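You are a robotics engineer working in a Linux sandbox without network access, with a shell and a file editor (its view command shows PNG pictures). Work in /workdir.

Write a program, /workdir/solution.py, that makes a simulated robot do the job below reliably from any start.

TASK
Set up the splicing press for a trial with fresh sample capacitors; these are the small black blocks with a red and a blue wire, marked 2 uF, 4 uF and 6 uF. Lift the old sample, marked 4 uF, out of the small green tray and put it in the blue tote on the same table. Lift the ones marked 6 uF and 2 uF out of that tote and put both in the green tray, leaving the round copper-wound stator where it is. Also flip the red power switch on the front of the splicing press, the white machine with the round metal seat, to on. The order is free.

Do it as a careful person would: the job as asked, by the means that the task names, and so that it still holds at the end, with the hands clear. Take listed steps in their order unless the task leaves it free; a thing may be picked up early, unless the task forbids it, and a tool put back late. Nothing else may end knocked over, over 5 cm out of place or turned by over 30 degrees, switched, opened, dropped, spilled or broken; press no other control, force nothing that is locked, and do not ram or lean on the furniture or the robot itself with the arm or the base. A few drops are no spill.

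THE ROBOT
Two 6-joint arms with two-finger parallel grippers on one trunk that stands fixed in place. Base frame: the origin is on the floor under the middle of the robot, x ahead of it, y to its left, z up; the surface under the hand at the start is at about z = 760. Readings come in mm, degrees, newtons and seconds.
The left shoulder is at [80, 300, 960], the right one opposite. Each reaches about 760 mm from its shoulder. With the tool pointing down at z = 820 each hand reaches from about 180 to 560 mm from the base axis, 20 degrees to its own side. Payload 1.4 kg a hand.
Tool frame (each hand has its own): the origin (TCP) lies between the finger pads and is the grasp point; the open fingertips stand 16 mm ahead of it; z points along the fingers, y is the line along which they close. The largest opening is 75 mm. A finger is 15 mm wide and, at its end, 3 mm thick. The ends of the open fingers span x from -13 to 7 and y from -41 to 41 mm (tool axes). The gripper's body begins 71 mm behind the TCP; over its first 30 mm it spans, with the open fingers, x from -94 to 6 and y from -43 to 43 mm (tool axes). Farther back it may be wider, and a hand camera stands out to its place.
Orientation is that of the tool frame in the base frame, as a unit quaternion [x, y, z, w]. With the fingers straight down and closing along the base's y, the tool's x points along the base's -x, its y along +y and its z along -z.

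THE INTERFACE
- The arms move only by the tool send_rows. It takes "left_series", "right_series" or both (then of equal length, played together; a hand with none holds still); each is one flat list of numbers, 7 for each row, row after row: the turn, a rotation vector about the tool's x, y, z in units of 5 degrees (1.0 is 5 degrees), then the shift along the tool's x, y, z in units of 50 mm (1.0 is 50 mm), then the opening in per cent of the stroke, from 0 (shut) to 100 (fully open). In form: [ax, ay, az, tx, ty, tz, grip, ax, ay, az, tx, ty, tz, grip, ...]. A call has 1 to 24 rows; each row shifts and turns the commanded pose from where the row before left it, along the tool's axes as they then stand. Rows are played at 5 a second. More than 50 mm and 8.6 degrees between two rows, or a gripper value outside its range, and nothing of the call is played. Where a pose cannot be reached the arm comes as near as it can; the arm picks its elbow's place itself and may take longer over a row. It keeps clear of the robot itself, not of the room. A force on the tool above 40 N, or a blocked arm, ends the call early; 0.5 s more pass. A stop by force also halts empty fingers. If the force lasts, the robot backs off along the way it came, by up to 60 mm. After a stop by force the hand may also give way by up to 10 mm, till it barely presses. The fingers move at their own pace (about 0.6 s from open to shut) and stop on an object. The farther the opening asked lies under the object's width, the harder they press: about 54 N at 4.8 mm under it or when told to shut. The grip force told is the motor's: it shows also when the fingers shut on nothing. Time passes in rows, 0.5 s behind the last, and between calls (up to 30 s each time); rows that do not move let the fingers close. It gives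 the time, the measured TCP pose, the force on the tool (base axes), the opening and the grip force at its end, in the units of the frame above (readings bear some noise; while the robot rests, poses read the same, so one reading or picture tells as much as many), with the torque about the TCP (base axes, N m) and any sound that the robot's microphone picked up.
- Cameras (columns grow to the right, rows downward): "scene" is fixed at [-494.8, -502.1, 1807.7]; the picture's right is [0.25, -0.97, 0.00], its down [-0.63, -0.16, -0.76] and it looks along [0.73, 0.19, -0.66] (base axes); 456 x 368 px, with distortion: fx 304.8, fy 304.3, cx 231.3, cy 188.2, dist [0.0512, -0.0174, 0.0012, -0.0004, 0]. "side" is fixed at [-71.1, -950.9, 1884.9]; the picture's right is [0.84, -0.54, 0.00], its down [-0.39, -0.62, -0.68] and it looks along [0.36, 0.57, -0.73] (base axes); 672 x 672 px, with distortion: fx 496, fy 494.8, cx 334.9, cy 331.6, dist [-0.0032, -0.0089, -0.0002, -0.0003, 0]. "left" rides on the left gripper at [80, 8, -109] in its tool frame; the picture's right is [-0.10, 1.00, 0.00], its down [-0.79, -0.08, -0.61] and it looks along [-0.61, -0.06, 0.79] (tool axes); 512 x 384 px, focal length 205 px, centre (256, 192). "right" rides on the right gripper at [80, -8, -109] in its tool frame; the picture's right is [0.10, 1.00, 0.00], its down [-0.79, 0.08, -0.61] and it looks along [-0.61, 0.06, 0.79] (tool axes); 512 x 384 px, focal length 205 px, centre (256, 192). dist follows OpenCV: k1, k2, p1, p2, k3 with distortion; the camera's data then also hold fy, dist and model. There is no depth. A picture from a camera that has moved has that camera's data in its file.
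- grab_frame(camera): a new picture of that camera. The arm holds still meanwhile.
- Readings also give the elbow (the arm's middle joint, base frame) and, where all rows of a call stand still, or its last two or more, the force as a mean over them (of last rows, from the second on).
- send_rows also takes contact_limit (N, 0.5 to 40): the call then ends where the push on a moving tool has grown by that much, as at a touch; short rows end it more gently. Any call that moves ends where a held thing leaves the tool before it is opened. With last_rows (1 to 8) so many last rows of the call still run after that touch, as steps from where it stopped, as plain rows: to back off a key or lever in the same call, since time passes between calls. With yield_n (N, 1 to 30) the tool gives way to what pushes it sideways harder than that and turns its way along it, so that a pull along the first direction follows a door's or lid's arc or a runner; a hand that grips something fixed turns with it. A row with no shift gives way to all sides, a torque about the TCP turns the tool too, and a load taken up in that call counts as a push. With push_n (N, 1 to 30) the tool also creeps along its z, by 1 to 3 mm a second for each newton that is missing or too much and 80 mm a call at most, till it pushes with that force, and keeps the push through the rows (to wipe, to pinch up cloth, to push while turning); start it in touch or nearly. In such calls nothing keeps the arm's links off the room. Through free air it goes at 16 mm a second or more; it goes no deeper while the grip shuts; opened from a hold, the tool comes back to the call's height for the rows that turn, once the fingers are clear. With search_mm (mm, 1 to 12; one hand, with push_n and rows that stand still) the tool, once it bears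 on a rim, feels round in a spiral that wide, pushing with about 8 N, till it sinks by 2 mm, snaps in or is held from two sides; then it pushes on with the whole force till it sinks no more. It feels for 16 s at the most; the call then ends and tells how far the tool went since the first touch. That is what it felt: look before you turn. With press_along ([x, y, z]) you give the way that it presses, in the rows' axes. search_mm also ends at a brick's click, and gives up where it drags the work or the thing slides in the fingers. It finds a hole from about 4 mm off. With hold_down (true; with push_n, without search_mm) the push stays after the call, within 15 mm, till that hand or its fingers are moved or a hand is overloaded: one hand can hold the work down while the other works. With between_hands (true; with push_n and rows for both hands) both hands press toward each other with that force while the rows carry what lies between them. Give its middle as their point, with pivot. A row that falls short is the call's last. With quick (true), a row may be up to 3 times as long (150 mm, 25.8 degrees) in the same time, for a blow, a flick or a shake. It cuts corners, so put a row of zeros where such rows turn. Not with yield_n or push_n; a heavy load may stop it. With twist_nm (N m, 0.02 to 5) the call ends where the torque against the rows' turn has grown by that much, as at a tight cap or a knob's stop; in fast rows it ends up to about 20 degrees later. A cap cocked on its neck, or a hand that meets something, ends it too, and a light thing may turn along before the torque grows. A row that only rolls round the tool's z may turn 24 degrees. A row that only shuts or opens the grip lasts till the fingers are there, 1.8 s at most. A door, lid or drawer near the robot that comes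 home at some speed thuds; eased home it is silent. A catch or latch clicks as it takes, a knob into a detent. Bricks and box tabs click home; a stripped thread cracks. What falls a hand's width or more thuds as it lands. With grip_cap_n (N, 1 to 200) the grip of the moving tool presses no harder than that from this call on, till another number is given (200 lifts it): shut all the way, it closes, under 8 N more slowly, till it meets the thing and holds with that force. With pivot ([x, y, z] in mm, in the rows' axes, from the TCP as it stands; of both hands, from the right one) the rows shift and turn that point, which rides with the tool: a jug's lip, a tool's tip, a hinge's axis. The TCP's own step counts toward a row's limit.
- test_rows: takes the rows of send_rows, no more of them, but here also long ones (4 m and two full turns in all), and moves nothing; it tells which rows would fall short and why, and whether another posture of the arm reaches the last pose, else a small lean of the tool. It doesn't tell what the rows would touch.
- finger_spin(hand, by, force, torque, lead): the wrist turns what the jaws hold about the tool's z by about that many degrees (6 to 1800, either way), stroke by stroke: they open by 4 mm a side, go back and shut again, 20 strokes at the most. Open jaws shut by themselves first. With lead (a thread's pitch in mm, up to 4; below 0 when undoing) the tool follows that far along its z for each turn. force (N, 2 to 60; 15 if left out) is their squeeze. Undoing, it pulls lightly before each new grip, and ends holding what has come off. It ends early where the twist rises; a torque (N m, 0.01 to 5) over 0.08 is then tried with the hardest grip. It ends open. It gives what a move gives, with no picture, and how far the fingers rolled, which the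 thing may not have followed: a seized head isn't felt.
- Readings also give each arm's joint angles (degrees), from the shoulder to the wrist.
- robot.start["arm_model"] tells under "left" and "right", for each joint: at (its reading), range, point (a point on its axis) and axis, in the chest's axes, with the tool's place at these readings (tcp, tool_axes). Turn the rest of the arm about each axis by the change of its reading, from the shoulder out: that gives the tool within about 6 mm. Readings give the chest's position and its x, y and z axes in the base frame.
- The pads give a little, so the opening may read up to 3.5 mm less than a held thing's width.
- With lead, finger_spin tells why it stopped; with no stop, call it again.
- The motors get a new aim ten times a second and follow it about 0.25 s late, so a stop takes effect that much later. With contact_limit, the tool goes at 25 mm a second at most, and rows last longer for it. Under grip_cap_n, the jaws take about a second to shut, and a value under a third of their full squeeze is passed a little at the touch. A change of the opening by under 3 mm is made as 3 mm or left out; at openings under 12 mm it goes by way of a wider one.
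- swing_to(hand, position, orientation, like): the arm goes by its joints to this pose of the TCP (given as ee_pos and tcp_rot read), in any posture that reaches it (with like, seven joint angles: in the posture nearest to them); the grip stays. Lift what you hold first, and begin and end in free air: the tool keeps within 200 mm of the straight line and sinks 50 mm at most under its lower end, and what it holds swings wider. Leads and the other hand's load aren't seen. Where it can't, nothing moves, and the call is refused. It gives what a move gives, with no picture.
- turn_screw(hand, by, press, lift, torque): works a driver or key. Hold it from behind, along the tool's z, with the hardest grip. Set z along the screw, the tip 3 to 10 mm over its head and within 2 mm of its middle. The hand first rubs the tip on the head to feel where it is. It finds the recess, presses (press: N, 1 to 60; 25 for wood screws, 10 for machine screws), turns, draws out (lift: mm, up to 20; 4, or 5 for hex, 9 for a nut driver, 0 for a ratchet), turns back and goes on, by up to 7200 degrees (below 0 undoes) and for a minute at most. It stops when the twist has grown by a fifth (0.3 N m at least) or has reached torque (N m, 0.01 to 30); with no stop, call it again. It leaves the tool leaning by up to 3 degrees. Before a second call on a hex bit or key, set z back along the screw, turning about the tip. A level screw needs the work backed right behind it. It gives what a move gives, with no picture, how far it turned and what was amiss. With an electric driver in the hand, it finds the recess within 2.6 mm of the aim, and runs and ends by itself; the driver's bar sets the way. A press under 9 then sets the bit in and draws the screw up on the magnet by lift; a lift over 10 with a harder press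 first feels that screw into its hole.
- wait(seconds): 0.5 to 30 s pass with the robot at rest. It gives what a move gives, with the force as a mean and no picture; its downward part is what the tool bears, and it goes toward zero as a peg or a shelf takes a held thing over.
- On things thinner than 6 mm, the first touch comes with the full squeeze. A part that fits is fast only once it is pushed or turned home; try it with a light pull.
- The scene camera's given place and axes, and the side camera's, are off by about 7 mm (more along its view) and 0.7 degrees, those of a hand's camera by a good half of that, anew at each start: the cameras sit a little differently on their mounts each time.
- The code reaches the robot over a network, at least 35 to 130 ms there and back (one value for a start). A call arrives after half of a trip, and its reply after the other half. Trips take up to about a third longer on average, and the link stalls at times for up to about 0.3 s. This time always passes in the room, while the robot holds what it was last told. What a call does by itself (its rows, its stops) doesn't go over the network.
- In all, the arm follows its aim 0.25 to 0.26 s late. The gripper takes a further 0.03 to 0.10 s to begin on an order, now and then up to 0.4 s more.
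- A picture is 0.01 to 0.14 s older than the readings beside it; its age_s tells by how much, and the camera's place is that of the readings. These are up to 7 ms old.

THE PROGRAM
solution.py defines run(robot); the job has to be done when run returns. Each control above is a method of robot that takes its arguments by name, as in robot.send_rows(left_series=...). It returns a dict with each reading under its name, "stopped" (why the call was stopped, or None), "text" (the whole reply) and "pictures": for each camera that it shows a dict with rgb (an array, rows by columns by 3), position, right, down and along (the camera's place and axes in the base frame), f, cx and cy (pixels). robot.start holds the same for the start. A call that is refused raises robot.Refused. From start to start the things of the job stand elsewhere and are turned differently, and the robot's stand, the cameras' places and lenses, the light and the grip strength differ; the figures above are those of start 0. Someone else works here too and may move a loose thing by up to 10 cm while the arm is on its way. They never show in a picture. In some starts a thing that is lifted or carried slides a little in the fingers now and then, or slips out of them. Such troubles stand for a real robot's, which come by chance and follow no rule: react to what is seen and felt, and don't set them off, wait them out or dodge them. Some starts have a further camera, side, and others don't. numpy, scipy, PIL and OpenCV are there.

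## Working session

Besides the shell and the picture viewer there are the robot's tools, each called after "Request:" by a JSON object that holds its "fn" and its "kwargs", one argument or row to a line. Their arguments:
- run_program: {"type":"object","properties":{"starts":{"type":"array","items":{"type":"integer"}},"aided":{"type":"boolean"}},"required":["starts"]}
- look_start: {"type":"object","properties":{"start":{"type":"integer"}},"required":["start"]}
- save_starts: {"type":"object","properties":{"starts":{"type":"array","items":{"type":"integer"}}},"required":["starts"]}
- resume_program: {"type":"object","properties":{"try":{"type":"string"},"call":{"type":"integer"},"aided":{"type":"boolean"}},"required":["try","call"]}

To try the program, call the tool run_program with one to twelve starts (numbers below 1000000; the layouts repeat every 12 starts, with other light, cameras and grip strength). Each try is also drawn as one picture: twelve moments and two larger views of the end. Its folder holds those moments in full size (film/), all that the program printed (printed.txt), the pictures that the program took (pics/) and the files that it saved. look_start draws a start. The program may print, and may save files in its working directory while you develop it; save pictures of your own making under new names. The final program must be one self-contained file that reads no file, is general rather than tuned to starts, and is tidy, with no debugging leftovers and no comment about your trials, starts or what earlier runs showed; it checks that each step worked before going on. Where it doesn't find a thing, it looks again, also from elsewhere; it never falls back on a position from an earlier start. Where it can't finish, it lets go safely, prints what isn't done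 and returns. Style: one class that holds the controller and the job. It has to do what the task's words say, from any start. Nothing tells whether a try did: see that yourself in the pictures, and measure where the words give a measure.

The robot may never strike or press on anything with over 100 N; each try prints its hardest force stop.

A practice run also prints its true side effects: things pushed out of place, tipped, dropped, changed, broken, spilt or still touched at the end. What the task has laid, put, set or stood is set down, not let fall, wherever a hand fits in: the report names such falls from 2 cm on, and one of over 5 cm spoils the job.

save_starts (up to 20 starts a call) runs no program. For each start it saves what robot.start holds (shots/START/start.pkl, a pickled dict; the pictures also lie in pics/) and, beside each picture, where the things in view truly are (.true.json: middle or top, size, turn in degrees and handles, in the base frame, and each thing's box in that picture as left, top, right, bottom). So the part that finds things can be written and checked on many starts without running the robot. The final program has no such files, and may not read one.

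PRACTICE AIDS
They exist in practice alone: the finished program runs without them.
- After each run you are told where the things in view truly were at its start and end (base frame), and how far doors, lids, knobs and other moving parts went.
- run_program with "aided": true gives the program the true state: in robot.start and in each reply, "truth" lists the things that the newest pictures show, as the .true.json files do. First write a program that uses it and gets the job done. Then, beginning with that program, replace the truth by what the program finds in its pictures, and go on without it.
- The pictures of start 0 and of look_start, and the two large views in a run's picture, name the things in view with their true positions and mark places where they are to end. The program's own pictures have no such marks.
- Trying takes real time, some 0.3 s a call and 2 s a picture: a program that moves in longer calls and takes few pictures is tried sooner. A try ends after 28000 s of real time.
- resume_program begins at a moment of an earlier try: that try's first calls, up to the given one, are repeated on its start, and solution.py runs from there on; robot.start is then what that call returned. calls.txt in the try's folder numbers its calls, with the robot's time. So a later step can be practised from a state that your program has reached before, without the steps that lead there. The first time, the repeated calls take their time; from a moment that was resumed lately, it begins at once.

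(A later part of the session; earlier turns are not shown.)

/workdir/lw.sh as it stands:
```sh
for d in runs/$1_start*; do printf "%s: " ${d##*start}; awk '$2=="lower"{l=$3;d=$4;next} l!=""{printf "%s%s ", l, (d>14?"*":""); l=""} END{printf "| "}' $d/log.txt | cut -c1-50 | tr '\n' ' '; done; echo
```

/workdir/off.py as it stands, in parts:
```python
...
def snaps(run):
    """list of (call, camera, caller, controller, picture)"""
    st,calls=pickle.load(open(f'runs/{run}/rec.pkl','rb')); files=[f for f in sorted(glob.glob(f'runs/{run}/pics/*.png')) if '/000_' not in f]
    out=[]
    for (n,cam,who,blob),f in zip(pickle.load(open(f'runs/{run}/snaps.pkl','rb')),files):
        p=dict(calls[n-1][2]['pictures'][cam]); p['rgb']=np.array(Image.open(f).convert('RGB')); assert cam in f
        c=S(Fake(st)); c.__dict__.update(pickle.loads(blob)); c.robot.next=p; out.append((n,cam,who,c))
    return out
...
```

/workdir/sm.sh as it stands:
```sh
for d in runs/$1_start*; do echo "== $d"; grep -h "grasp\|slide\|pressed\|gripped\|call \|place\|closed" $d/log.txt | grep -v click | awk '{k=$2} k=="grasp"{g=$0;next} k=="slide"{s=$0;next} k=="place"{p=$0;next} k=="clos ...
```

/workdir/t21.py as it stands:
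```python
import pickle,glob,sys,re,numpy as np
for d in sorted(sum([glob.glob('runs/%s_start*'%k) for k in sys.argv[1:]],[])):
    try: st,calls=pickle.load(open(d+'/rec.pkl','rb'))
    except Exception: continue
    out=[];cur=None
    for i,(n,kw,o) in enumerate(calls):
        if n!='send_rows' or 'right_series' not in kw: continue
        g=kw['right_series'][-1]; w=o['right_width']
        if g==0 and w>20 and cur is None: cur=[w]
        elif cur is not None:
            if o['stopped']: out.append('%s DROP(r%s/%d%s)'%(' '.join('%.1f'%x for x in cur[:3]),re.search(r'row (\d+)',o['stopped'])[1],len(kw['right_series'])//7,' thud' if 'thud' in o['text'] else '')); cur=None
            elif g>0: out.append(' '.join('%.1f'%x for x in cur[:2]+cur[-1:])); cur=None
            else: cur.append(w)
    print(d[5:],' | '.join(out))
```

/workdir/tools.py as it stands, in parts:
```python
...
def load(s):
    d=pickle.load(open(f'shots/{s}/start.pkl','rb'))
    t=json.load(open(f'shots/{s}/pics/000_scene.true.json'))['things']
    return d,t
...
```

Request:
{"fn": "run_program", "kwargs": {
  "starts": [400,401,402,403,404,405,406,407,408,409,410,412]
}}

```text
start 400: the program ran to its end; ended at 191 s after 134 calls; force stops 0; side effects: none; picture: runs/015_start400/film.png
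truly, at the start (base frame, mm): box capacitor middle [519.0, -442.0, 777.0], turned 135.0 degrees; blue tote top [285.0, -660.0, 764.0], turned 130.0 degrees; box capacitor middle [269.0, -604.0, 777.0], turned 124.0 degrees; green pass tray top [527.0, -428.0, 764.0], turned 135.0 degrees; box capacitor middle [374.0, -727.0, 777.0], turned 127.0 degrees; splicing press power switch middle [628.0, -41.0, 1238.0], turned to -0.0 degrees (shut 0.0, open 50.0); unspliced stator middle [169.0, -601.0, 792.0], turned 130.0 degrees; tote middle [285.0, -660.0, 815.0], turned 130.0 degrees; green pass tray middle [527.0, -428.0, 785.0], turned 135.0 degrees
truly, at the end (base frame, mm): box capacitor middle [313.0, -677.0, 777.0], turned -51.0 degrees; blue tote top [285.0, -660.0, 764.0], turned 130.0 degrees; box capacitor middle [501.0, -410.0, 777.0], turned 136.0 degrees; green pass tray top [526.0, -428.0, 764.0], turned 135.0 degrees; box capacitor middle [558.0, -460.0, 777.0], turned -47.0 degrees; splicing press power switch middle [628.0, -41.0, 1252.0], turned to 50.0 degrees (shut 0.0, open 50.0); unspliced stator middle [169.0, -601.0, 792.0], turned 130.0 degrees; tote middle [285.0, -660.0, 815.0], turned 130.0 degrees
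truly, parts that move: splicing press power switch turns from 0 (shut) to 50 (open) degrees: -0 at the start, -0 to 50 on the way, 50 at the end; splice button slides from 0 (shut) to 4 (open) mm: -0 at the start, -0 to -0 on the way, -0 at the end; zero button slides from 0 (shut) to 4 (open) mm: -0 at the start, -0 to -0 on the way, -0 at the end; crimping ram slides from 0 (shut) to 45 (open) mm: -0 at the start, -0 to -0 on the way, -0 at the end; stroke button slides from 0 (shut) to 4 (open) mm: -0 at the start, -0 to -0 on the way, -0 at the end; terminal press power switch turns from 0 (shut) to 50 (open) degrees: -0 at the start, -0 to -0 on the way, -0 at the end
A capacitor is not as it was; choosing anew.
Done: the samples are exchanged and the press is on.

start 401: the program ran to its end; ended at 199 s after 139 calls; force stops 0; side effects: none; picture: runs/015_start401/film.png
truly, at the start (base frame, mm): box capacitor middle [492.0, -434.0, 777.0], turned 135.0 degrees; blue tote top [244.0, -668.0, 764.0], turned -41.0 degrees; box capacitor middle [268.0, -721.0, 777.0], turned -46.0 degrees; green pass tray top [500.0, -420.0, 764.0], turned 135.0 degrees; box capacitor middle [146.0, -616.0, 777.0], turned -44.0 degrees; splicing press power switch middle [628.0, -111.0, 1238.0], turned to -0.0 degrees (shut 0.0, open 50.0); tote middle [244.0, -668.0, 815.0], turned -41.0 degrees; unspliced stator middle [368.0, -708.0, 792.0], turned -41.0 degrees; green pass tray middle [500.0, -420.0, 785.0], turned 135.0 degrees
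truly, at the end (base frame, mm): box capacitor middle [242.0, -633.0, 777.0], turned 140.0 degrees; blue tote top [244.0, -668.0, 764.0], turned -41.0 degrees; box capacitor middle [521.0, -441.0, 777.0], turned 134.0 degrees; green pass tray top [500.0, -420.0, 764.0], turned 135.0 degrees; box capacitor middle [460.0, -393.0, 777.0], turned 135.0 degrees; splicing press power switch middle [628.0, -111.0, 1252.0], turned to 50.0 degrees (shut 0.0, open 50.0); tote middle [244.0, -668.0, 815.0], turned -41.0 degrees; unspliced stator middle [368.0, -708.0, 792.0], turned -41.0 degrees
truly, parts that move: splicing press power switch turns from 0 (shut) to 50 (open) degrees: -0 at the start, -0 to 50 on the way, 50 at the end; splice button slides from 0 (shut) to 4 (open) mm: -0 at the start, -0 to -0 on the way, -0 at the end; zero button slides from 0 (shut) to 4 (open) mm: -0 at the start, -0 to -0 on the way, -0 at the end; crimping ram slides from 0 (shut) to 45 (open) mm: -0 at the start, -0 to -0 on the way, -0 at the end; stroke button slides from 0 (shut) to 4 (open) mm: -0 at the start, -0 to -0 on the way, -0 at the end; terminal press power switch turns from 0 (shut) to 50 (open) degrees: -0 at the start, -0 to -0 on the way, -0 at the end
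A capacitor is not as it was; choosing anew.
Done: the samples are exchanged and the press is on.

start 402: the program ran to its end; ended at 144 s after 112 calls; force stops 0; side effects: none; picture: runs/015_start402/film.png
truly, at the start (base frame, mm): box capacitor middle [466.0, -319.0, 777.0], turned 135.0 degrees; blue tote top [375.0, -649.0, 764.0], turned 39.0 degrees; box capacitor middle [431.0, -634.0, 777.0], turned 33.0 degrees; green pass tray top [474.0, -304.0, 764.0], turned 135.0 degrees; box capacitor middle [306.0, -736.0, 777.0], turned 36.0 degrees; splicing press power switch middle [663.0, -5.0, 1238.0], turned to -0.0 degrees (shut 0.0, open 50.0); green pass tray middle [474.0, -304.0, 785.0], turned 135.0 degrees; unspliced stator middle [436.0, -534.0, 792.0], turned 39.0 degrees; crimping ram middle [674.0, -151.0, 1001.0], slid to -0.0 (shut 0.0, open 45.0); tote middle [375.0, -649.0, 815.0], turned 39.0 degrees; zero button middle [573.0, -107.0, 1245.0], slid to -0.0 (shut 0.0, open 4.0)
truly, at the end (base frame, mm): box capacitor middle [353.0, -661.0, 777.0], turned 39.0 degrees; blue tote top [375.0, -649.0, 764.0], turned 39.0 degrees; box capacitor middle [495.0, -325.0, 777.0], turned 139.0 degrees; green pass tray top [473.0, -305.0, 764.0], turned 135.0 degrees; box capacitor middle [440.0, -275.0, 777.0], turned 135.0 degrees; splicing press power switch middle [663.0, -5.0, 1252.0], turned to 50.0 degrees (shut 0.0, open 50.0); tote middle [375.0, -649.0, 815.0], turned 39.0 degrees; unspliced stator middle [436.0, -535.0, 792.0], turned 39.0 degrees
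truly, parts that move: splicing press power switch turns from 0 (shut) to 50 (open) degrees: -0 at the start, -0 to 50 on the way, 50 at the end; crimping ram slides from 0 (shut) to 45 (open) mm: -0 at the start, -0 to -0 on the way, -0 at the end; zero button slides from 0 (shut) to 4 (open) mm: -0 at the start, -0 to -0 on the way, -0 at the end; splice button slides from 0 (shut) to 4 (open) mm: -0 at the start, -0 to -0 on the way, -0 at the end; stroke button slides from 0 (shut) to 4 (open) mm: -0 at the start, -0 to -0 on the way, -0 at the end; terminal press power switch turns from 0 (shut) to 50 (open) degrees: -0 at the start, -0 to -0 on the way, -0 at the end
Done: the samples are exchanged and the press is on.

start 403: the program ran to its end; ended at 211 s after 149 calls; force stops 0; side effects: none; picture: runs/015_start403/film.png
truly, at the start (base frame, mm): box capacitor middle [591.0, -335.0, 777.0], turned 135.0 degrees; blue tote top [337.0, -619.0, 764.0], turned 113.0 degrees; box capacitor middle [338.0, -562.0, 777.0], turned 107.0 degrees; green pass tray top [599.0, -321.0, 764.0], turned 135.0 degrees; box capacitor middle [401.0, -710.0, 777.0], turned 110.0 degrees; splicing press power switch middle [698.0, -41.0, 1238.0], turned to -0.0 degrees (shut 0.0, open 50.0); unspliced stator middle [244.0, -528.0, 792.0], turned 113.0 degrees; tote middle [337.0, -619.0, 815.0], turned 113.0 degrees
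truly, at the end (base frame, mm): box capacitor middle [296.0, -664.0, 777.0], turned -68.0 degrees; blue tote top [337.0, -619.0, 764.0], turned 113.0 degrees; box capacitor middle [587.0, -300.0, 777.0], turned -51.0 degrees; green pass tray top [598.0, -321.0, 764.0], turned 135.0 degrees; box capacitor middle [625.0, -358.0, 777.0], turned 134.0 degrees; splicing press power switch middle [698.0, -41.0, 1252.0], turned to 50.0 degrees (shut 0.0, open 50.0); unspliced stator middle [244.0, -528.0, 792.0], turned 113.0 degrees; tote middle [337.0, -619.0, 815.0], turned 113.0 degrees
truly, parts that move: splicing press power switch turns from 0 (shut) to 50 (open) degrees: -0 at the start, -0 to 50 on the way, 50 at the end; zero button slides from 0 (shut) to 4 (open) mm: -0 at the start, -0 to -0 on the way, -0 at the end; splice button slides from 0 (shut) to 4 (open) mm: -0 at the start, -0 to -0 on the way, -0 at the end; crimping ram slides from 0 (shut) to 45 (open) mm: -0 at the start, -0 to -0 on the way, -0 at the end; stroke button slides from 0 (shut) to 4 (open) mm: -0 at the start, -0 to -0 on the way, -0 at the end; terminal press power switch turns from 0 (shut) to 50 (open) degrees: -0 at the start, -0 to -0 on the way, -0 at the end
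Looking again: stopped in row 8 (right hand): the held thing left the tool; the commanded pose is now the measured one.
Done: the samples are exchanged and the press is on.

start 404: the program ran to its end; ended at 248 s after 182 calls; force stops 0; side effects: none; picture: runs/015_start404/film.png
truly, at the start (base frame, mm): box capacitor middle [538.0, -391.0, 777.0], turned 135.0 degrees; blue tote top [326.0, -586.0, 764.0], turned -141.0 degrees; box capacitor middle [270.0, -600.0, 777.0], turned -147.0 degrees; green pass tray top [546.0, -376.0, 764.0], turned 135.0 degrees; box capacitor middle [396.0, -500.0, 777.0], turned -144.0 degrees; splicing press power switch middle [628.0, 30.0, 1238.0], turned to -0.0 degrees (shut 0.0, open 50.0); unspliced stator middle [264.0, -700.0, 792.0], turned -141.0 degrees; tote middle [326.0, -586.0, 815.0], turned -141.0 degrees; green pass tray middle [546.0, -376.0, 785.0], turned 135.0 degrees
truly, at the end (base frame, mm): box capacitor middle [369.0, -592.0, 783.0], turned -68.0 degrees; blue tote top [326.0, -586.0, 764.0], turned -141.0 degrees; box capacitor middle [566.0, -399.0, 777.0], turned -45.0 degrees; green pass tray top [546.0, -376.0, 764.0], turned 135.0 degrees; box capacitor middle [514.0, -351.0, 777.0], turned -49.0 degrees; splicing press power switch middle [628.0, 30.0, 1252.0], turned to 50.0 degrees (shut 0.0, open 50.0); tote middle [326.0, -586.0, 815.0], turned -141.0 degrees; unspliced stator middle [264.0, -700.0, 792.0], turned -141.0 degrees
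truly, parts that move: splicing press power switch turns from 0 (shut) to 50 (open) degrees: -0 at the start, -0 to 50 on the way, 50 at the end; zero button slides from 0 (shut) to 4 (open) mm: -0 at the start, -0 to -0 on the way, -0 at the end; splice button slides from 0 (shut) to 4 (open) mm: -0 at the start, -0 to -0 on the way, -0 at the end; crimping ram slides from 0 (shut) to 45 (open) mm: -0 at the start, -0 to -0 on the way, -0 at the end; stroke button slides from 0 (shut) to 4 (open) mm: -0 at the start, -0 to -0 on the way, -0 at the end; terminal press power switch turns from 0 (shut) to 50 (open) degrees: -0 at the start, -0 to -0 on the way, -0 at the end
Looking again: stopped in row 15 (right hand): the held thing left the tool; the commanded pose is now the measured one.
Done: the samples are exchanged and the press is on.

start 405: the program ran to its end; ended at 222 s after 164 calls; force stops 0; side effects: none; picture: runs/015_start405/film.png
truly, at the start (base frame, mm): box capacitor middle [570.0, -356.0, 777.0], turned 135.0 degrees; blue tote top [348.0, -629.0, 764.0], turned 48.0 degrees; box capacitor middle [401.0, -607.0, 777.0], turned 42.0 degrees; green pass tray top [577.0, -342.0, 764.0], turned 135.0 degrees; box capacitor middle [293.0, -726.0, 777.0], turned 45.0 degrees; splicing press power switch middle [698.0, -41.0, 1238.0], turned to -0.0 degrees (shut 0.0, open 50.0); tote middle [348.0, -629.0, 815.0], turned 48.0 degrees; unspliced stator middle [391.0, -507.0, 792.0], turned 48.0 degrees
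truly, at the end (base frame, mm): box capacitor middle [328.0, -648.0, 777.0], turned 47.0 degrees; blue tote top [348.0, -629.0, 764.0], turned 48.0 degrees; box capacitor middle [557.0, -319.0, 777.0], turned 144.0 degrees; green pass tray top [577.0, -342.0, 764.0], turned 135.0 degrees; box capacitor middle [607.0, -377.0, 777.0], turned 135.0 degrees; splicing press power switch middle [698.0, -41.0, 1252.0], turned to 50.0 degrees (shut 0.0, open 50.0); tote middle [348.0, -629.0, 815.0], turned 48.0 degrees; unspliced stator middle [391.0, -507.0, 792.0], turned 48.0 degrees
truly, parts that move: splicing press power switch turns from 0 (shut) to 50 (open) degrees: -0 at the start, -0 to 50 on the way, 50 at the end; zero button slides from 0 (shut) to 4 (open) mm: -0 at the start, -0 to -0 on the way, -0 at the end; splice button slides from 0 (shut) to 4 (open) mm: -0 at the start, -0 to -0 on the way, -0 at the end; crimping ram slides from 0 (shut) to 45 (open) mm: -0 at the start, -0 to -0 on the way, -0 at the end; stroke button slides from 0 (shut) to 4 (open) mm: -0 at the start, -0 to -0 on the way, -0 at the end; terminal press power switch turns from 0 (shut) to 50 (open) degrees: -0 at the start, -0 to -0 on the way, -0 at the end
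Looking again: the tote is not where it was.
A capacitor is not as it was; choosing anew.
Done: the samples are exchanged and the press is on.

start 406: the program ran to its end; ended at 180 s after 134 calls; force stops 0; side effects: none; picture: runs/015_start406/film.png
truly, at the start (base frame, mm): box capacitor middle [436.0, -359.0, 777.0], turned 135.0 degrees; blue tote top [284.0, -670.0, 764.0], turned 143.0 degrees; box capacitor middle [256.0, -619.0, 777.0], turned 137.0 degrees; green pass tray top [443.0, -345.0, 764.0], turned 135.0 degrees; box capacitor middle [385.0, -716.0, 777.0], turned 140.0 degrees; splicing press power switch middle [628.0, -41.0, 1238.0], turned to -0.0 degrees (shut 0.0, open 50.0); green pass tray middle [443.0, -345.0, 785.0], turned 135.0 degrees; crimping ram middle [639.0, -187.0, 1001.0], slid to -0.0 (shut 0.0, open 45.0); tote middle [284.0, -670.0, 815.0], turned 143.0 degrees; zero button middle [538.0, -142.0, 1245.0], slid to -0.0 (shut 0.0, open 4.0); unspliced stator middle [158.0, -637.0, 792.0], turned 143.0 degrees
truly, at the end (base frame, mm): box capacitor middle [290.0, -706.0, 777.0], turned -37.0 degrees; blue tote top [284.0, -670.0, 764.0], turned 143.0 degrees; box capacitor middle [419.0, -321.0, 777.0], turned 141.0 degrees; green pass tray top [442.0, -346.0, 764.0], turned 135.0 degrees; box capacitor middle [469.0, -383.0, 777.0], turned 140.0 degrees; splicing press power switch middle [628.0, -41.0, 1252.0], turned to 50.0 degrees (shut 0.0, open 50.0); unspliced stator middle [158.0, -637.0, 792.0], turned 143.0 degrees; tote middle [284.0, -670.0, 815.0], turned 143.0 degrees; green pass tray middle [442.0, -346.0, 785.0], turned 135.0 degrees
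truly, parts that move: splicing press power switch turns from 0 (shut) to 50 (open) degrees: -0 at the start, -0 to 50 on the way, 50 at the end; crimping ram slides from 0 (shut) to 45 (open) mm: -0 at the start, -0 to -0 on the way, -0 at the end; zero button slides from 0 (shut) to 4 (open) mm: -0 at the start, -0 to -0 on the way, -0 at the end; splice button slides from 0 (shut) to 4 (open) mm: -0 at the start, -0 to -0 on the way, -0 at the end; stroke button slides from 0 (shut) to 4 (open) mm: -0 at the start, -0 to -0 on the way, -0 at the end; terminal press power switch turns from 0 (shut) to 50 (open) degrees: -0 at the start, -0 to -0 on the way, -0 at the end
A capacitor is not as it was; choosing anew.
Done: the samples are exchanged and the press is on.

start 407: the program ran to its end; ended at 149 s after 117 calls; force stops 0; side effects: none; picture: runs/015_start407/film.png
truly, at the start (base frame, mm): box capacitor middle [570.0, -422.0, 777.0], turned 135.0 degrees; blue tote top [408.0, -648.0, 764.0], turned 135.0 degrees; box capacitor middle [388.0, -594.0, 777.0], turned 129.0 degrees; green pass tray top [577.0, -408.0, 764.0], turned 135.0 degrees; box capacitor middle [502.0, -708.0, 777.0], turned 132.0 degrees; splicing press power switch middle [663.0, -5.0, 1238.0], turned to -0.0 degrees (shut 0.0, open 50.0); unspliced stator middle [288.0, -599.0, 792.0], turned 135.0 degrees; tote middle [408.0, -648.0, 815.0], turned 135.0 degrees
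truly, at the end (base frame, mm): box capacitor middle [434.0, -698.0, 777.0], turned -68.0 degrees; blue tote top [408.0, -648.0, 764.0], turned 135.0 degrees; box capacitor middle [537.0, -383.0, 777.0], turned 120.0 degrees; green pass tray top [577.0, -409.0, 764.0], turned 135.0 degrees; box capacitor middle [598.0, -430.0, 777.0], turned 137.0 degrees; splicing press power switch middle [663.0, -5.0, 1252.0], turned to 50.0 degrees (shut 0.0, open 50.0); unspliced stator middle [288.0, -599.0, 792.0], turned 135.0 degrees; tote middle [408.0, -648.0, 815.0], turned 135.0 degrees
truly, parts that move: splicing press power switch turns from 0 (shut) to 50 (open) degrees: -0 at the start, -0 to 50 on the way, 50 at the end; zero button slides from 0 (shut) to 4 (open) mm: -0 at the start, -0 to -0 on the way, -0 at the end; splice button slides from 0 (shut) to 4 (open) mm: -0 at the start, -0 to -0 on the way, -0 at the end; crimping ram slides from 0 (shut) to 45 (open) mm: -0 at the start, -0 to -0 on the way, -0 at the end; stroke button slides from 0 (shut) to 4 (open) mm: -0 at the start, -0 to -0 on the way, -0 at the end; terminal press power switch turns from 0 (shut) to 50 (open) degrees: -0 at the start, -0 to -0 on the way, -0 at the end
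Looking again: stopped in row 9 (right hand): the held thing left the tool; the commanded pose is now the measured one.
Done: the samples are exchanged and the press is on.

start 408: the program ran to its end; ended at 217 s after 159 calls; force stops 0; side effects: none; picture: runs/015_start408/film.png
truly, at the start (base frame, mm): box capacitor middle [447.0, -369.0, 777.0], turned 135.0 degrees; blue tote top [275.0, -622.0, 764.0], turned 35.0 degrees; box capacitor middle [332.0, -611.0, 777.0], turned 29.0 degrees; green pass tray top [454.0, -355.0, 764.0], turned 135.0 degrees; box capacitor middle [199.0, -703.0, 777.0], turned 32.0 degrees; splicing press power switch middle [663.0, -76.0, 1238.0], turned to -0.0 degrees (shut 0.0, open 50.0); green pass tray middle [454.0, -355.0, 785.0], turned 135.0 degrees; unspliced stator middle [345.0, -512.0, 792.0], turned 35.0 degrees; crimping ram middle [674.0, -222.0, 1001.0], slid to -0.0 (shut 0.0, open 45.0); tote middle [275.0, -622.0, 815.0], turned 35.0 degrees; zero button middle [573.0, -177.0, 1245.0], slid to -0.0 (shut 0.0, open 4.0)
truly, at the end (base frame, mm): box capacitor middle [227.0, -599.0, 777.0], turned -134.0 degrees; blue tote top [275.0, -622.0, 764.0], turned 35.0 degrees; box capacitor middle [472.0, -377.0, 777.0], turned -16.0 degrees; green pass tray top [452.0, -358.0, 764.0], turned 135.0 degrees; box capacitor middle [424.0, -314.0, 777.0], turned -15.0 degrees; splicing press power switch middle [663.0, -76.0, 1252.0], turned to 50.0 degrees (shut 0.0, open 50.0); tote middle [275.0, -622.0, 815.0], turned 35.0 degrees; unspliced stator middle [345.0, -512.0, 792.0], turned 35.0 degrees; green pass tray middle [452.0, -358.0, 785.0], turned 135.0 degrees
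truly, parts that move: splicing press power switch turns from 0 (shut) to 50 (open) degrees: -0 at the start, -0 to 50 on the way, 50 at the end; crimping ram slides from 0 (shut) to 45 (open) mm: -0 at the start, -0 to -0 on the way, -0 at the end; zero button slides from 0 (shut) to 4 (open) mm: -0 at the start, -0 to -0 on the way, -0 at the end; splice button slides from 0 (shut) to 4 (open) mm: -0 at the start, -0 to -0 on the way, -0 at the end; stroke button slides from 0 (shut) to 4 (open) mm: -0 at the start, -0 to -0 on the way, -0 at the end; terminal press power switch turns from 0 (shut) to 50 (open) degrees: -0 at the start, -0 to -0 on the way, -0 at the end
A capacitor is not as it was; choosing anew.
Done: the samples are exchanged and the press is on.

start 409: the program ran to its end; ended at 284 s after 162 calls; force stops 0; side effects: none; picture: runs/015_start409/film.png
truly, at the start (base frame, mm): box capacitor middle [564.0, -487.0, 777.0], turned 135.0 degrees; blue tote top [338.0, -602.0, 764.0], turned -40.0 degrees; box capacitor middle [363.0, -655.0, 777.0], turned -46.0 degrees; green pass tray top [571.0, -473.0, 764.0], turned 135.0 degrees; box capacitor middle [239.0, -551.0, 777.0], turned -43.0 degrees; splicing press power switch middle [663.0, -76.0, 1238.0], turned to -0.0 degrees (shut 0.0, open 50.0); green pass tray middle [571.0, -473.0, 785.0], turned 135.0 degrees; crimping ram middle [674.0, -222.0, 1001.0], slid to -0.0 (shut 0.0, open 45.0); tote middle [338.0, -602.0, 815.0], turned -40.0 degrees; unspliced stator middle [462.0, -641.0, 792.0], turned -40.0 degrees; zero button middle [573.0, -177.0, 1245.0], slid to -0.0 (shut 0.0, open 4.0)
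truly, at the end (base frame, mm): box capacitor middle [366.0, -557.0, 777.0], turned 122.0 degrees; blue tote top [338.0, -602.0, 764.0], turned -40.0 degrees; box capacitor middle [558.0, -450.0, 777.0], turned 76.0 degrees; green pass tray top [571.0, -473.0, 764.0], turned 135.0 degrees; box capacitor middle [604.0, -527.0, 777.0], turned -44.0 degrees; splicing press power switch middle [663.0, -76.0, 1252.0], turned to 50.0 degrees (shut 0.0, open 50.0); tote middle [338.0, -602.0, 815.0], turned -40.0 degrees; unspliced stator middle [462.0, -641.0, 792.0], turned -40.0 degrees
truly, parts that move: splicing press power switch turns from 0 (shut) to 50 (open) degrees: -0 at the start, -0 to 50 on the way, 50 at the end; crimping ram slides from 0 (shut) to 45 (open) mm: -0 at the start, -0 to -0 on the way, -0 at the end; zero button slides from 0 (shut) to 4 (open) mm: -0 at the start, -0 to -0 on the way, -0 at the end; splice button slides from 0 (shut) to 4 (open) mm: -0 at the start, -0 to -0 on the way, -0 at the end; stroke button slides from 0 (shut) to 4 (open) mm: -0 at the start, -0 to -0 on the way, -0 at the end; terminal press power switch turns from 0 (shut) to 50 (open) degrees: -0 at the start, -0 to -0 on the way, -0 at the end
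A capacitor is not as it was; choosing anew.
Done: the samples are exchanged and the press is on.

start 410: the program ran to its end; ended at 155 s after 117 calls; force stops 0; side effects: none; picture: runs/015_start410/film.png
truly, at the start (base frame, mm): box capacitor middle [524.0, -447.0, 777.0], turned 135.0 degrees; blue tote top [332.0, -629.0, 764.0], turned 148.0 degrees; box capacitor middle [300.0, -581.0, 777.0], turned 143.0 degrees; green pass tray top [532.0, -433.0, 764.0], turned 135.0 degrees; box capacitor middle [437.0, -666.0, 777.0], turned 145.0 degrees; splicing press power switch middle [663.0, -76.0, 1238.0], turned to -0.0 degrees (shut 0.0, open 50.0); unspliced stator middle [204.0, -609.0, 792.0], turned 148.0 degrees; tote middle [332.0, -629.0, 815.0], turned 148.0 degrees; green pass tray middle [532.0, -433.0, 785.0], turned 135.0 degrees
truly, at the end (base frame, mm): box capacitor middle [361.0, -639.0, 777.0], turned -32.0 degrees; blue tote top [332.0, -629.0, 764.0], turned 148.0 degrees; box capacitor middle [554.0, -458.0, 777.0], turned 135.0 degrees; green pass tray top [531.0, -433.0, 764.0], turned 135.0 degrees; box capacitor middle [511.0, -414.0, 777.0], turned 135.0 degrees; splicing press power switch middle [663.0, -76.0, 1252.0], turned to 50.0 degrees (shut 0.0, open 50.0); unspliced stator middle [204.0, -609.0, 792.0], turned 148.0 degrees; tote middle [332.0, -629.0, 815.0], turned 148.0 degrees
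truly, parts that move: splicing press power switch turns from 0 (shut) to 50 (open) degrees: -0 at the start, -0 to 50 on the way, 50 at the end; splice button slides from 0 (shut) to 4 (open) mm: -0 at the start, -0 to -0 on the way, -0 at the end; zero button slides from 0 (shut) to 4 (open) mm: -0 at the start, -0 to -0 on the way, -0 at the end; crimping ram slides from 0 (shut) to 45 (open) mm: -0 at the start, -0 to -0 on the way, -0 at the end; stroke button slides from 0 (shut) to 4 (open) mm: -0 at the start, -0 to -0 on the way, -0 at the end; terminal press power switch turns from 0 (shut) to 50 (open) degrees: -0 at the start, -0 to -0 on the way, -0 at the end
Done: the samples are exchanged and the press is on.

start 412: the program ran to its end; ended at 159 s after 120 calls; force stops 0; side effects: none; picture: runs/015_start412/film.png
truly, at the start (base frame, mm): box capacitor middle [519.0, -442.0, 777.0], turned 135.0 degrees; blue tote top [285.0, -660.0, 764.0], turned 130.0 degrees; box capacitor middle [269.0, -604.0, 777.0], turned 124.0 degrees; green pass tray top [527.0, -428.0, 764.0], turned 135.0 degrees; box capacitor middle [374.0, -727.0, 777.0], turned 127.0 degrees; splicing press power switch middle [628.0, -41.0, 1238.0], turned to -0.0 degrees (shut 0.0, open 50.0); unspliced stator middle [169.0, -601.0, 792.0], turned 130.0 degrees; tote middle [285.0, -660.0, 815.0], turned 130.0 degrees; green pass tray middle [527.0, -428.0, 785.0], turned 135.0 degrees
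truly, at the end (base frame, mm): box capacitor middle [304.0, -678.0, 777.0], turned -50.0 degrees; blue tote top [285.0, -660.0, 764.0], turned 130.0 degrees; box capacitor middle [507.0, -409.0, 777.0], turned 133.0 degrees; green pass tray top [526.0, -428.0, 764.0], turned 135.0 degrees; box capacitor middle [555.0, -468.0, 777.0], turned 135.0 degrees; splicing press power switch middle [628.0, -41.0, 1252.0], turned to 50.0 degrees (shut 0.0, open 50.0); unspliced stator middle [169.0, -601.0, 792.0], turned 130.0 degrees; tote middle [285.0, -660.0, 815.0], turned 130.0 degrees
truly, parts that move: splicing press power switch turns from 0 (shut) to 50 (open) degrees: -0 at the start, -0 to 50 on the way, 50 at the end; splice button slides from 0 (shut) to 4 (open) mm: -0 at the start, -0 to -0 on the way, -0 at the end; zero button slides from 0 (shut) to 4 (open) mm: -0 at the start, -0 to -0 on the way, -0 at the end; crimping ram slides from 0 (shut) to 45 (open) mm: -0 at the start, -0 to -0 on the way, -0 at the end; stroke button slides from 0 (shut) to 4 (open) mm: -0 at the start, -0 to -0 on the way, -0 at the end; terminal press power switch turns from 0 (shut) to 50 (open) degrees: -0 at the start, -0 to -0 on the way, -0 at the end
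Done: the samples are exchanged and the press is on.
```

```bash
cd /workdir && python t21.py 015; sh lw.sh 015; tail -qn1 runs/015*/log.txt | tr '\n' ';'; sh sm.sh 015 | sed -n '/404/,/406/p;/409/,/410/p' | cut -c1-110; grep -n "view" runs/015_start405/log.txt | cut -c1-120 | sed -n '6,24p'
```

```text
015_start400 37.2 37.2 37.2 | 37.0 37.0 37.0 | 39.0 39.0 38.5
015_start401 37.2 37.2 37.2 | 37.2 37.1 37.1 | 37.2 37.1 37.1
015_start402 37.2 37.2 37.2 | 37.2 37.2 37.2 | 37.2 37.2 37.2
015_start403 37.1 37.1 37.1 | 37.8 DROP(r8/13) | 37.4 37.1 37.1 | 37.1 37.1 37.1
015_start404 37.5 DROP(r15/15) | 25.7 25.7 25.4 | 37.2 37.2 37.2 | 38.1 37.5 37.5
015_start405 37.2 37.2 37.2 | 37.2 37.2 37.2 | 37.2 37.2 37.2
015_start406 37.1 37.1 37.1 | 38.5 38.2 37.4 | 37.8 37.8 37.1
015_start407 37.8 37.6 37.6 DROP(r9/9) | 37.6 37.5 37.5 | 37.2 37.2 37.2
015_start408 38.4 38.4 38.2 | 37.3 37.3 37.3 | 37.3 37.3 37.3
015_start409 37.5 37.5 37.5 | 37.2 37.2 37.2 | 37.2 37.2 37.2
015_start410 37.0 37.0 37.0 | 37.2 37.2 37.2 | 39.0 39.0 38.5
015_start412 37.2 37.2 37.2 | 37.2 37.2 37.2 | 37.6 37.6 37.2
400: 2.5* 0.9 1.5* |  401: -0.0 2.6* 10.8* |  402: -1.4 -0.5 -0.4 |  403: -1.0 10.3* 0.9 |  404: -1.3 -0.0 -0.9 |  405: -1.5 -1.2 -0.9 |  406: -0.3 -0.8 0.4 |  407: 1.0 -0.3 |  408: 0.0 -0.9 -1.7 |  409: -0.8 -0.9 -2.3 |  410: 3.6* 1.0 -0.9 |  412: 3.7* 1.3 -1.1 |  
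cpu 12 calls 134;cpu 12 calls 139;cpu 9 calls 112;cpu 22 calls 149;cpu 23 calls 182;cpu 21 calls 164;cpu 15 calls 134;cpu 10 calls 117;cpu 24 calls 159;cpu 81 calls 162;cpu 10 calls 117;cpu 8 calls 120;== runs/015_start404
 48.3 slide 1.8 25.5 [ 0 25 0] [285 0 -24 -0 0]
 65.8 grasp 30.1 0.0 [180 0 0 14 -9 30] [-51.8 -30.7] w 37.5 [-0.6 0.2 -1 ]
 call 56 ['stopped in row 15 (right hand): the held thing left the tool; the commanded pose is now the measure
 97.7 slide 2.8 25.3 [ 42.4 -42.4 0 ] [330 0 -12 -19 0]
119.4 grasp 32.8 0.0 [180 10 -7 0 -9 30] [-4.8 1.3] w 25.7 [-0.2 0.4 -3.4]
137.4 place 10.1 [ 28 -26.7] 270 0 [0 0]
155.6 slide 1.5 8.6 [ 0 42 0] [270 0 0 0 0]
175.3 grasp 3.7 0.0 [180 -10 0 0 0 30] [0 0] w 37.2 [-0.6 0.4 -2.3]
193.0 place 25.2 [-30 -0] 270 6 [0 0]
211.4 grasp 15.7 8.1 [180 10 -7 0 9 20] [0 0] w 38.1 [-0.6 -0.6 -1.5]
229.9 place 26.2 [30 0] 255 12 [0 0]
== runs/015_start405
 57.9 grasp 17.1 0.0 [ 0 -20 0 0 0 30] [-27.1 -37.6] w 37.2 [-1.3 0 -2.1]
 75.3 place 19.3 [-28 0] 90 0 [0 0]
103.1 slide 1.5 32.9 [ 58 -15.5 0 ] [285 0 0 -0 -0]
125.3 slide 0.5 14.6 [ 29.7 -29.7 0 ] [210 0 -12 0 -0]
147.4 grasp 7.6 0.2 [ 0 -10 0 0 -9 30] [0 0] w 37.2 [ 0.6 1.2 -1.9]
163.8 place 41.2 [30 -0] 90 12 [-44.9 -40.1]
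184.3 grasp 9.1 0.0 [ 0 -20 0 0 0 30] [0 0] w 37.2 [ 0.7 0.6 -1.5]
202.6 place 14.8 [-45 9] 90 6 [-35.8 -35.6]
== runs/015_start406
== runs/015_start409
 44.1 grasp 24.2 0.0 [180 0 7 0 9 30] [-41.4 -28 ] w 37.5 [-0.9 0.2 -6 ]
 60.8 place 9.9 [ -0 -53.3] 75 0 [0 0]
129.2 slide 64.0 43.3 [-42.4 42.4 0 ] [210 48 -36 -9 -14]
169.3 grasp 9.1 29.7 [ 0 -20 0 0 -9 30] [0 0] w 37.2 [-0.9 1.2 -2.9]
186.5 place 99.4 [30 -9] 30 12 [0 0]
213.8 slide 1.7 2.5 [21.7 12.5 0 ] [0 0 0 0 0]
244.9 grasp 5.6 76.4 [180 0 0 0 -9 30] [0 0] w 37.2 [-0.4 1.4 -2.3]
265.6 place 124.7 [-60 9] 270 18 [-33.9 12.5]
== runs/015_start410
26: 34.3 view 27 right [ 173.1 -538.7 1053.7] {'tote': [46, 50], 'tray': [5, 6]} #6
28: 34.3 view 27 right [ 310.9 -357.9 1057.5] {'tote': [19, 34], 'tray': [14, 17]} #7
35: 39.5 view 29 right [ 538.6 -386.7 933.1] {'tote': [0, 39], 'tray': [29, 32]} #8
41: 45.9 view 36 right [ 270.5 -461.4 1057.6] {'tote': [45, 49], 'tray': [24, 26]} #9
45: 45.9 view 36 right [ 320.3 -351.1 1058.7] {'tote': [32, 33], 'tray': [15, 16]} #10
49: 45.9 view 36 right [ 172.3 -538.9 1057.4] {'tote': [45, 50], 'tray': [5, 6]} #11
54: 52.7 view 38 right [ 564.5 -336.5 921.3] {'tote': [0, 0], 'tray': [45, 49]} #12
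59: 57.9 view 42 right [ 587.5 -337.  825.4] {'tote': [0, 0], 'tray': [49, 57]} #13
69: 70.7 view 50 right [ 354.3 -657.5 925. ] {'tote': [43, 43], 'tray': [0, 0]} #14
75: 75.3 view 54 right [ 349.2 -657.9 823.4] {'tote': [25, 25], 'tray': [0, 0]} #15
85: 85.4 view 63 right [ 347.8 -655.1 918.1] {'tote': [44, 44], 'tray': [0, 0]} #16
91: 87.4 view 65 right [ 420. -616.9 929.8] {'tote': [51, 51], 'tray': [4, 4]} #17
98: 92.5 view 69 right [ 421.2 -616.  825.4] {'tote': [20, 20], 'tray': [0, 0]} #18
105: 98.1 view 72 right [ 338.9 -573.2 920.6] {'tote': [71, 71], 'tray': [0, 0]} #19
112:103.1 view 76 right [ 335.3 -571.7 842.5] {'tote': [43, 43], 'tray': [0, 0]} #20
123:114.9 view 85 right [ 392.8 -586.8 922.2] {'tote': [49, 49], 'tray': [0, 3]} #21
130:119.9 view 87 right [ 390.7 -590.4 924.1] {'tote': [54, 62], 'tray': [0, 0]} #22
138:125.3 view 91 right [ 390.7 -587.4 843.6] {'tote': [28, 28], 'tray': [0, 0]} #23
152:138.2 view 101 right [ 418.5 -612.2 921.5] {'tote': [37, 47], 'tray': [0, 0]} #24
```

```bash
cd /workdir && grep -n "search" runs/015_start405/log.txt | cut -c1-120; python ov.py 015_start405 5 7 8 015_start409 17 19 20; cat ov.py
```

```text
24: 34.3   search tote [ 340. -620. 760.  48.] [ 355.3 -627.2 760.  47.8] [125. 133.]
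25: 34.3   search tray [ 580. -340. 760. 136.] [ 585.6 -345.2 760.  136.4] [43. 49.]
39: 45.9   search tote [ 356.3 -619.3 760.  48.7] [ 351.8 -625.2 760.  48.5] [123. 132.]
40: 45.9   search tray [ 564.3 -349.1 760.1 137. ] [ 577.9 -342.6 760.1 136.6] [44. 47.]
231:222.3   search tote [ 354.5 -624.4 760.  48.2] [ 354.6 -624.4 760.  48.2] [118. 129.]
232:222.3   search tray [ 581.4 -334.2 760.1 135.8] [ 583.3 -342.4 760.1 136.4] [41. 46.]
import sys
from tools import *
ims=[]
for a in sys.argv[1:]:
    if '_' in a: run=a
    else: ims.append(np.array(Image.open(f'runs/{run}/ov{int(a):02d}.jpg')))
mosaic(ims,min(3,len(ims)),'v/a.png')
```

View /workdir/v/a.png

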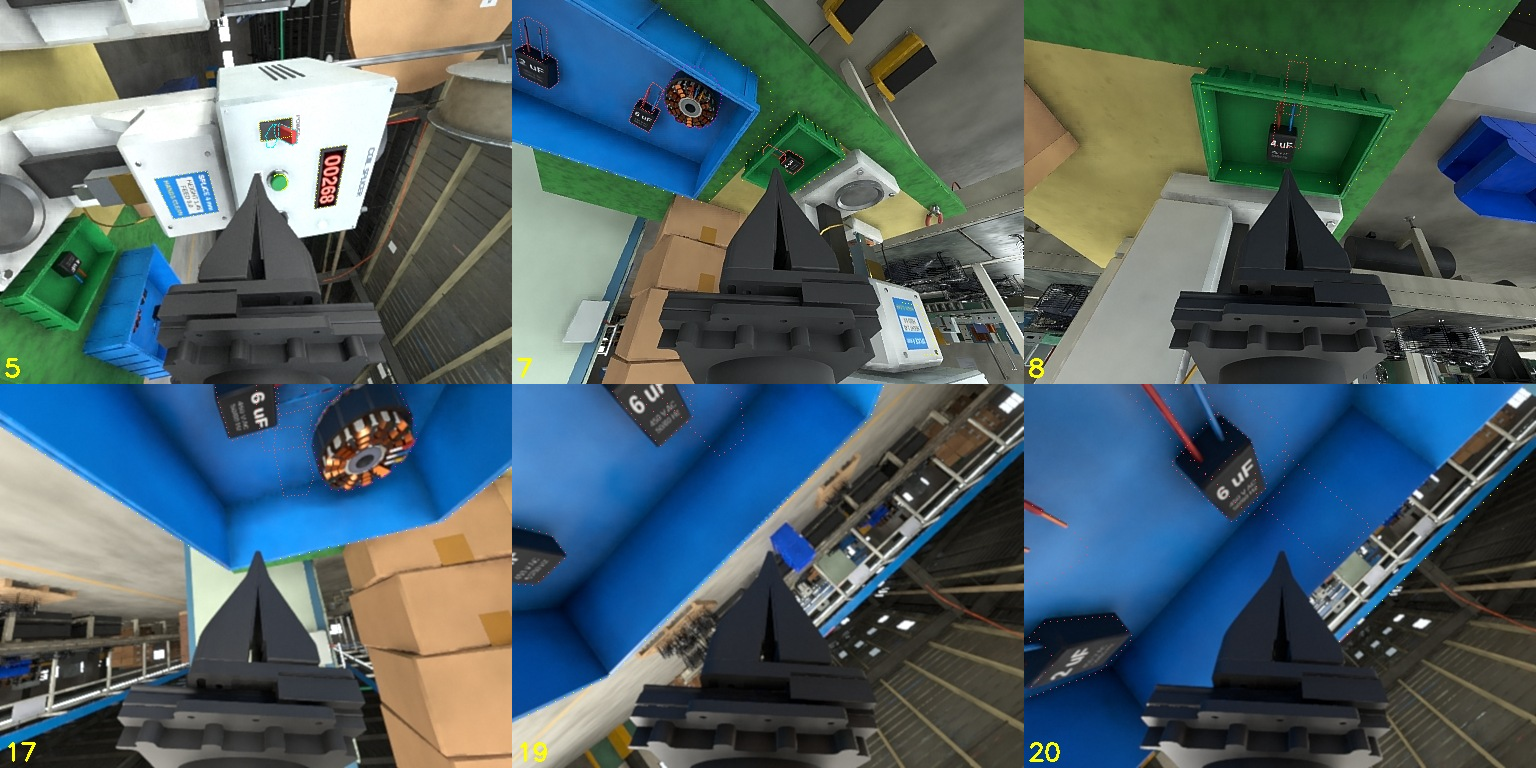

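```bash
cd /workdir && grep -v settle runs/015_start409/log.txt | awk '$1>68 && $1<172' | sed "s/{.*}//" | cut -c1-120
```

```text
 70.4 view 55 right [ 401. -533.8 919.3]  #13
 70.4      part [ 366.5 -556.5 776.8] yaw 120 up 1.0 m0.70 a0.77 s1.00 q2.32 MW 4 True
 70.4 grasp 171.7 15.3 [180. -20.  0.  0.  9. 30.] [-4.9 7.4]
 70.4 slide 48.8 47.3 [-58.  15.5  0. ] [330.  0.  0. -9. -14.]
 70.4 travel (0, 0, 1.0) 0.0
 78.5 view 57 right [ 314.3 -660.3 933.8]  #14
 78.5      part [ 363.1 -655.4 776.3] yaw -48 up 1.0 m0.77 a0.94 s1.00 q2.45 MW 6 True
 78.5      part [ 366.5 -557.1 776.4] yaw 121 up 1.0 m0.80 a0.92 s1.00 q2.44 MW 4 True
 78.5 grasp 266.0 15.3 [180. -20.  7.  0.  9. 30.] [-58.3 14.9]
 78.5 slide 60.4 48.4 [-60.  0.  0.] [210. 36. -36. -9. -14.]
 78.5 travel (0, 0, 1.0) 0.0
 87.4 view 59 right [ 317.3 -663.7 924.7]  #15
 87.4      part [ 203.1 -586.1 776.2] yaw 139 up 1.0 m0.74 a0.89 s0.58 q1.51  None True
 87.4      part [ 325. -660.1 776.5] yaw 44 up 1.0 m0.81 a0.79 s0.40 q1.39  None True
 87.4 grasp 275.3 15.3 [180. -20.  7.  0.  9. 30.] [-58.4 14.7]
 87.4 slide 54.0 48.4 [-60.  0.  0.] [210. 36. -36. -9. -14.]
 95.4 view 63 right [ 325.9 -663.5 839.7]  #16
 95.4      part [ 363.4 -654.3 774.5] yaw -46 up 1.0 m0.69 a0.97 s1.00 q2.52 MW 6 True
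 95.4      part [ 240.6 -548.4 775.5] yaw -47 up 1.0 m0.70 a0.90 s0.83 q2.26 MW 2 True
 95.4 grasp 313.4 15.3 [180. -20.  7.  0.  9. 30.] [-58.4 14.5]
 95.4 slide 42.1 41.9 [-30. 52.  0.] [300. 12. -36. -0. -14.]
101.2 travel (0, 0, 1.0) 0.0
104.6 view 66 right [ 327.9 -677.9 930. ]  #17
104.6      part [ 360.2 -653.8 776.5] yaw -47 up 1.0 m0.83 a1.00 s0.58 q2.18 MW 6 True
104.6 grasp 318.9 15.3 [180. -20.  7.  0.  9. 30.] [-58.4 14.5]
104.6 slide 19.0 41.9 [-30. 52.  0.] [300. 12. -36. -0. -14.]
112.1 view 70 right [ 330. -681.3 842. ]  #18
112.1      part [ 363.5 -655.6 775.3] yaw -47 up 1.0 m0.66 a0.69 s1.00 q2.33 MW 6 True
112.1 grasp 296.2 15.3 [180. -20.  7.  0.  9. 30.] [-58.4 14.7]
112.1 slide 120.7 48.7 [-58. -15.5  0. ] [210. 48. -36. -9. -14.]
118.6 travel (0, 0, 1.0) 0.0
122.3 view 73 right [ 319.3 -663.  924.4]  #19
122.3      part [ 324. -689.4 776.2] yaw 133 up 1.0 m0.79 a1.00 s0.48 q1.56  None True
122.3      part [ 203.5 -586.1 776. ] yaw 146 up 1.0 m0.72 a0.84 s0.40 q1.28  None True
122.3 grasp 305.2 15.3 [180. -20.  7.  0.  9. 30.] [-58.4 14.7]
122.3 slide 82.3 47.7 [-58. -15.5  0. ] [210. 48. -36. -9. -14.]
129.2 view 76 right [ 323.3 -666.3 842. ]  #20
129.2      part [ 362.3 -654.7 775.3] yaw -43 up 1.0 m0.65 a1.00 s1.00 q2.49 MW 6 True
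129.2      part [ 248.7 -550.3 775.9] yaw -47 up 1.0 m0.56 a0.41 s0.73 q1.78 MW 2 True
129.2 grasp 317.8 15.3 [180. -20.  7.  0.  9. 30.] [-51.2  4. ]
129.2 slide 64.0 43.3 [-42.4 42.4  0. ] [210. 48. -36. -9. -14.]
137.8   pressed [ 4.5 -5.3 -1.2] [-2.1 2.3 5.1]
140.2   slid [ 0.5 -1.1 0. ] [-42.9 43.6 -16.9] [ 1.3 -1.3 -3. ]
140.2   slid [ 0.5 -1.1 0. ] [-42.9 43.6 -16.9] [ 1.3 -1.3 -3. ]
143.4 view 85 right [ 274.7 -615.4 923.4]  #21
143.4      part [ 237.7 -550.  775.9] yaw -47 up 1.0 m0.66 a0.85 s0.98 q2.34 MW 2 True
143.4 grasp 30.9 21.2 [180. 10. -7.  0. -9. 30.] [0. 0.]
143.4 slide 1.2 15.1 [-40.6 -10.9  0. ] [45. 0. 0. 0. 0.]
143.4 travel (0, 0, 1.0) 0.0
155.8 view 88 right [ 309.2 -624.3 927.4]  #22
155.8      part [ 362.3 -652.9 776.4] yaw -45 up 1.0 m0.74 a0.94 s1.00 q2.43 MW 6 True
155.8      part [ 240.4 -550.5 776.3] yaw -44 up 1.0 m0.76 a0.90 s1.00 q2.42 MW 2 True
155.8 grasp 6.0 28.7 [ 0. -10.  0.  0. -9. 30.] [0. 0.]
155.8 travel (0, 0, 1.0) 0.0
164.2 view 91 right [ 352. -659.5 932.1]  #23
164.2      part [ 360.3 -654.  776.6] yaw -47 up 1.0 m0.74 a0.90 s1.00 q2.42 MW 6 True
164.2      part [ 239.8 -549.5 776.4] yaw -47 up 1.0 m0.74 a0.81 s1.00 q2.33 MW 2 True
164.2 grasp 11.9 29.7 [ 0. -20.  0.  0. -9. 30.] [0. 0.]
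169.3 view 95 right [ 351. -656.5 825.5]  #24
169.3      part [ 360.4 -652.4 775.3] yaw -46 up 1.0 m0.72 a0.92 s1.00 q2.50 MW 6 True
169.3      part [ 232.7 -548.9 775.4] yaw -43 up 1.0 m0.75 a0.90 s1.00 q2.46 MW 2 True
169.3 grasp 9.1 29.7 [ 0. -20.  0.  0. -9. 30.] [0. 0.]
```

```bash
cd /workdir && grep -v settle runs/015_start409/log.txt | awk '$1>25 && $1<68' | grep "view\|part" | sed "s/{.*}//" | cut -c1-120; cat > t22.py <<'E'
from off import *
import sys
# how often does the list hold more than three real parts, and for how long
for d in sorted(sum([glob.glob('runs/%s_start*'%k) for k in sys.argv[1:]],[])):
    row=''
    for n,cam,who,blob in pickle.load(open(d+'/snaps.pkl','rb')):
        st=pickle.loads(blob)
        if who=='look': row+=str(sum(p['real'] for p in st['parts'])+bool(st['held']))
    if set(row)-{'3'}: print(d[5:],row)
E
python t22.py 012 013 014 015
```

```text
 32.5 view 27 right [ 268.8 -462.8 1053.1]  #6
 32.5      part [ 242.8 -548.9 776.6] yaw -46 up 1.0 m0.72 a0.92 s1.00 q2.28 MW 2 True
 32.5      part [ 365.8 -656.3 776.8] yaw -50 up 1.0 m0.80 a0.85 s1.00 q2.25 MW None True
 32.5      part [ 572.4 -484.7 776.7] yaw 120 up 1.0 m0.86 a0.88 s1.00 q2.24 MW None True
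 32.5 view 27 right [ 319.7 -352.7 1054.8]  #7
 32.5      part [ 366.8 -654.7 776.6] yaw -52 up 1.0 m0.75 a0.83 s1.00 q2.16 MW None True
 32.5      part [ 574.6 -482.6 776.9] yaw 122 up 1.0 m0.86 a0.91 s0.71 q1.99 MW None True
 32.5 view 27 right [ 174. -538.3 1050.4]  #8
 32.5      part [ 242.3 -548.6 776.7] yaw -45 up 1.0 m0.76 a0.90 s1.00 q2.32 MW 2 True
 32.5      part [ 364.2 -655.3 776.8] yaw -48 up 1.0 m0.80 a0.90 s1.00 q2.27 MW None True
 32.5      part [ 572.8 -490.3 776.7] yaw 131 up 1.0 m0.81 a0.85 s1.00 q2.15 MW None True
 38.5 view 29 right [ 560.8 -508.2 925.1]  #9
 38.5      part [ 364.4 -667.6 776.3] yaw -48 up 1.0 m0.82 a0.89 s0.94 q2.26 MW None True
 38.5      part [ 248.9 -560.5 776.9] yaw -52 up 1.0 m0.77 a0.81 s1.00 q2.21 MW None True
 38.5      part [ 570.5 -494.3 776.4] yaw 135 up 1.0 m0.61 a0.65 s0.98 q2.17 MW 4 True
 38.5      part [ 368.7 -660.1 813.5] yaw 33 up 0.0 m0.74 a0.86 s0.88 q1.58  None True
 44.1 view 33 right [ 596. -465.7 830.1]  #10
 44.1      part [ 568.7 -490.5 776.1] yaw 136 up 1.0 m0.77 a0.71 s1.00 q2.43 MW 4 True
 56.5 view 42 right [ 402.6 -529.2 923.9]  #11
 60.8 view 46 right [ 406.1 -538.6 825.9]  #12
012_start203 33333333323333333333333333333333333333
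012_start206 444444444444444444444455
015_start403 33344443333333333333
015_start409 344444444444443333333333333
```

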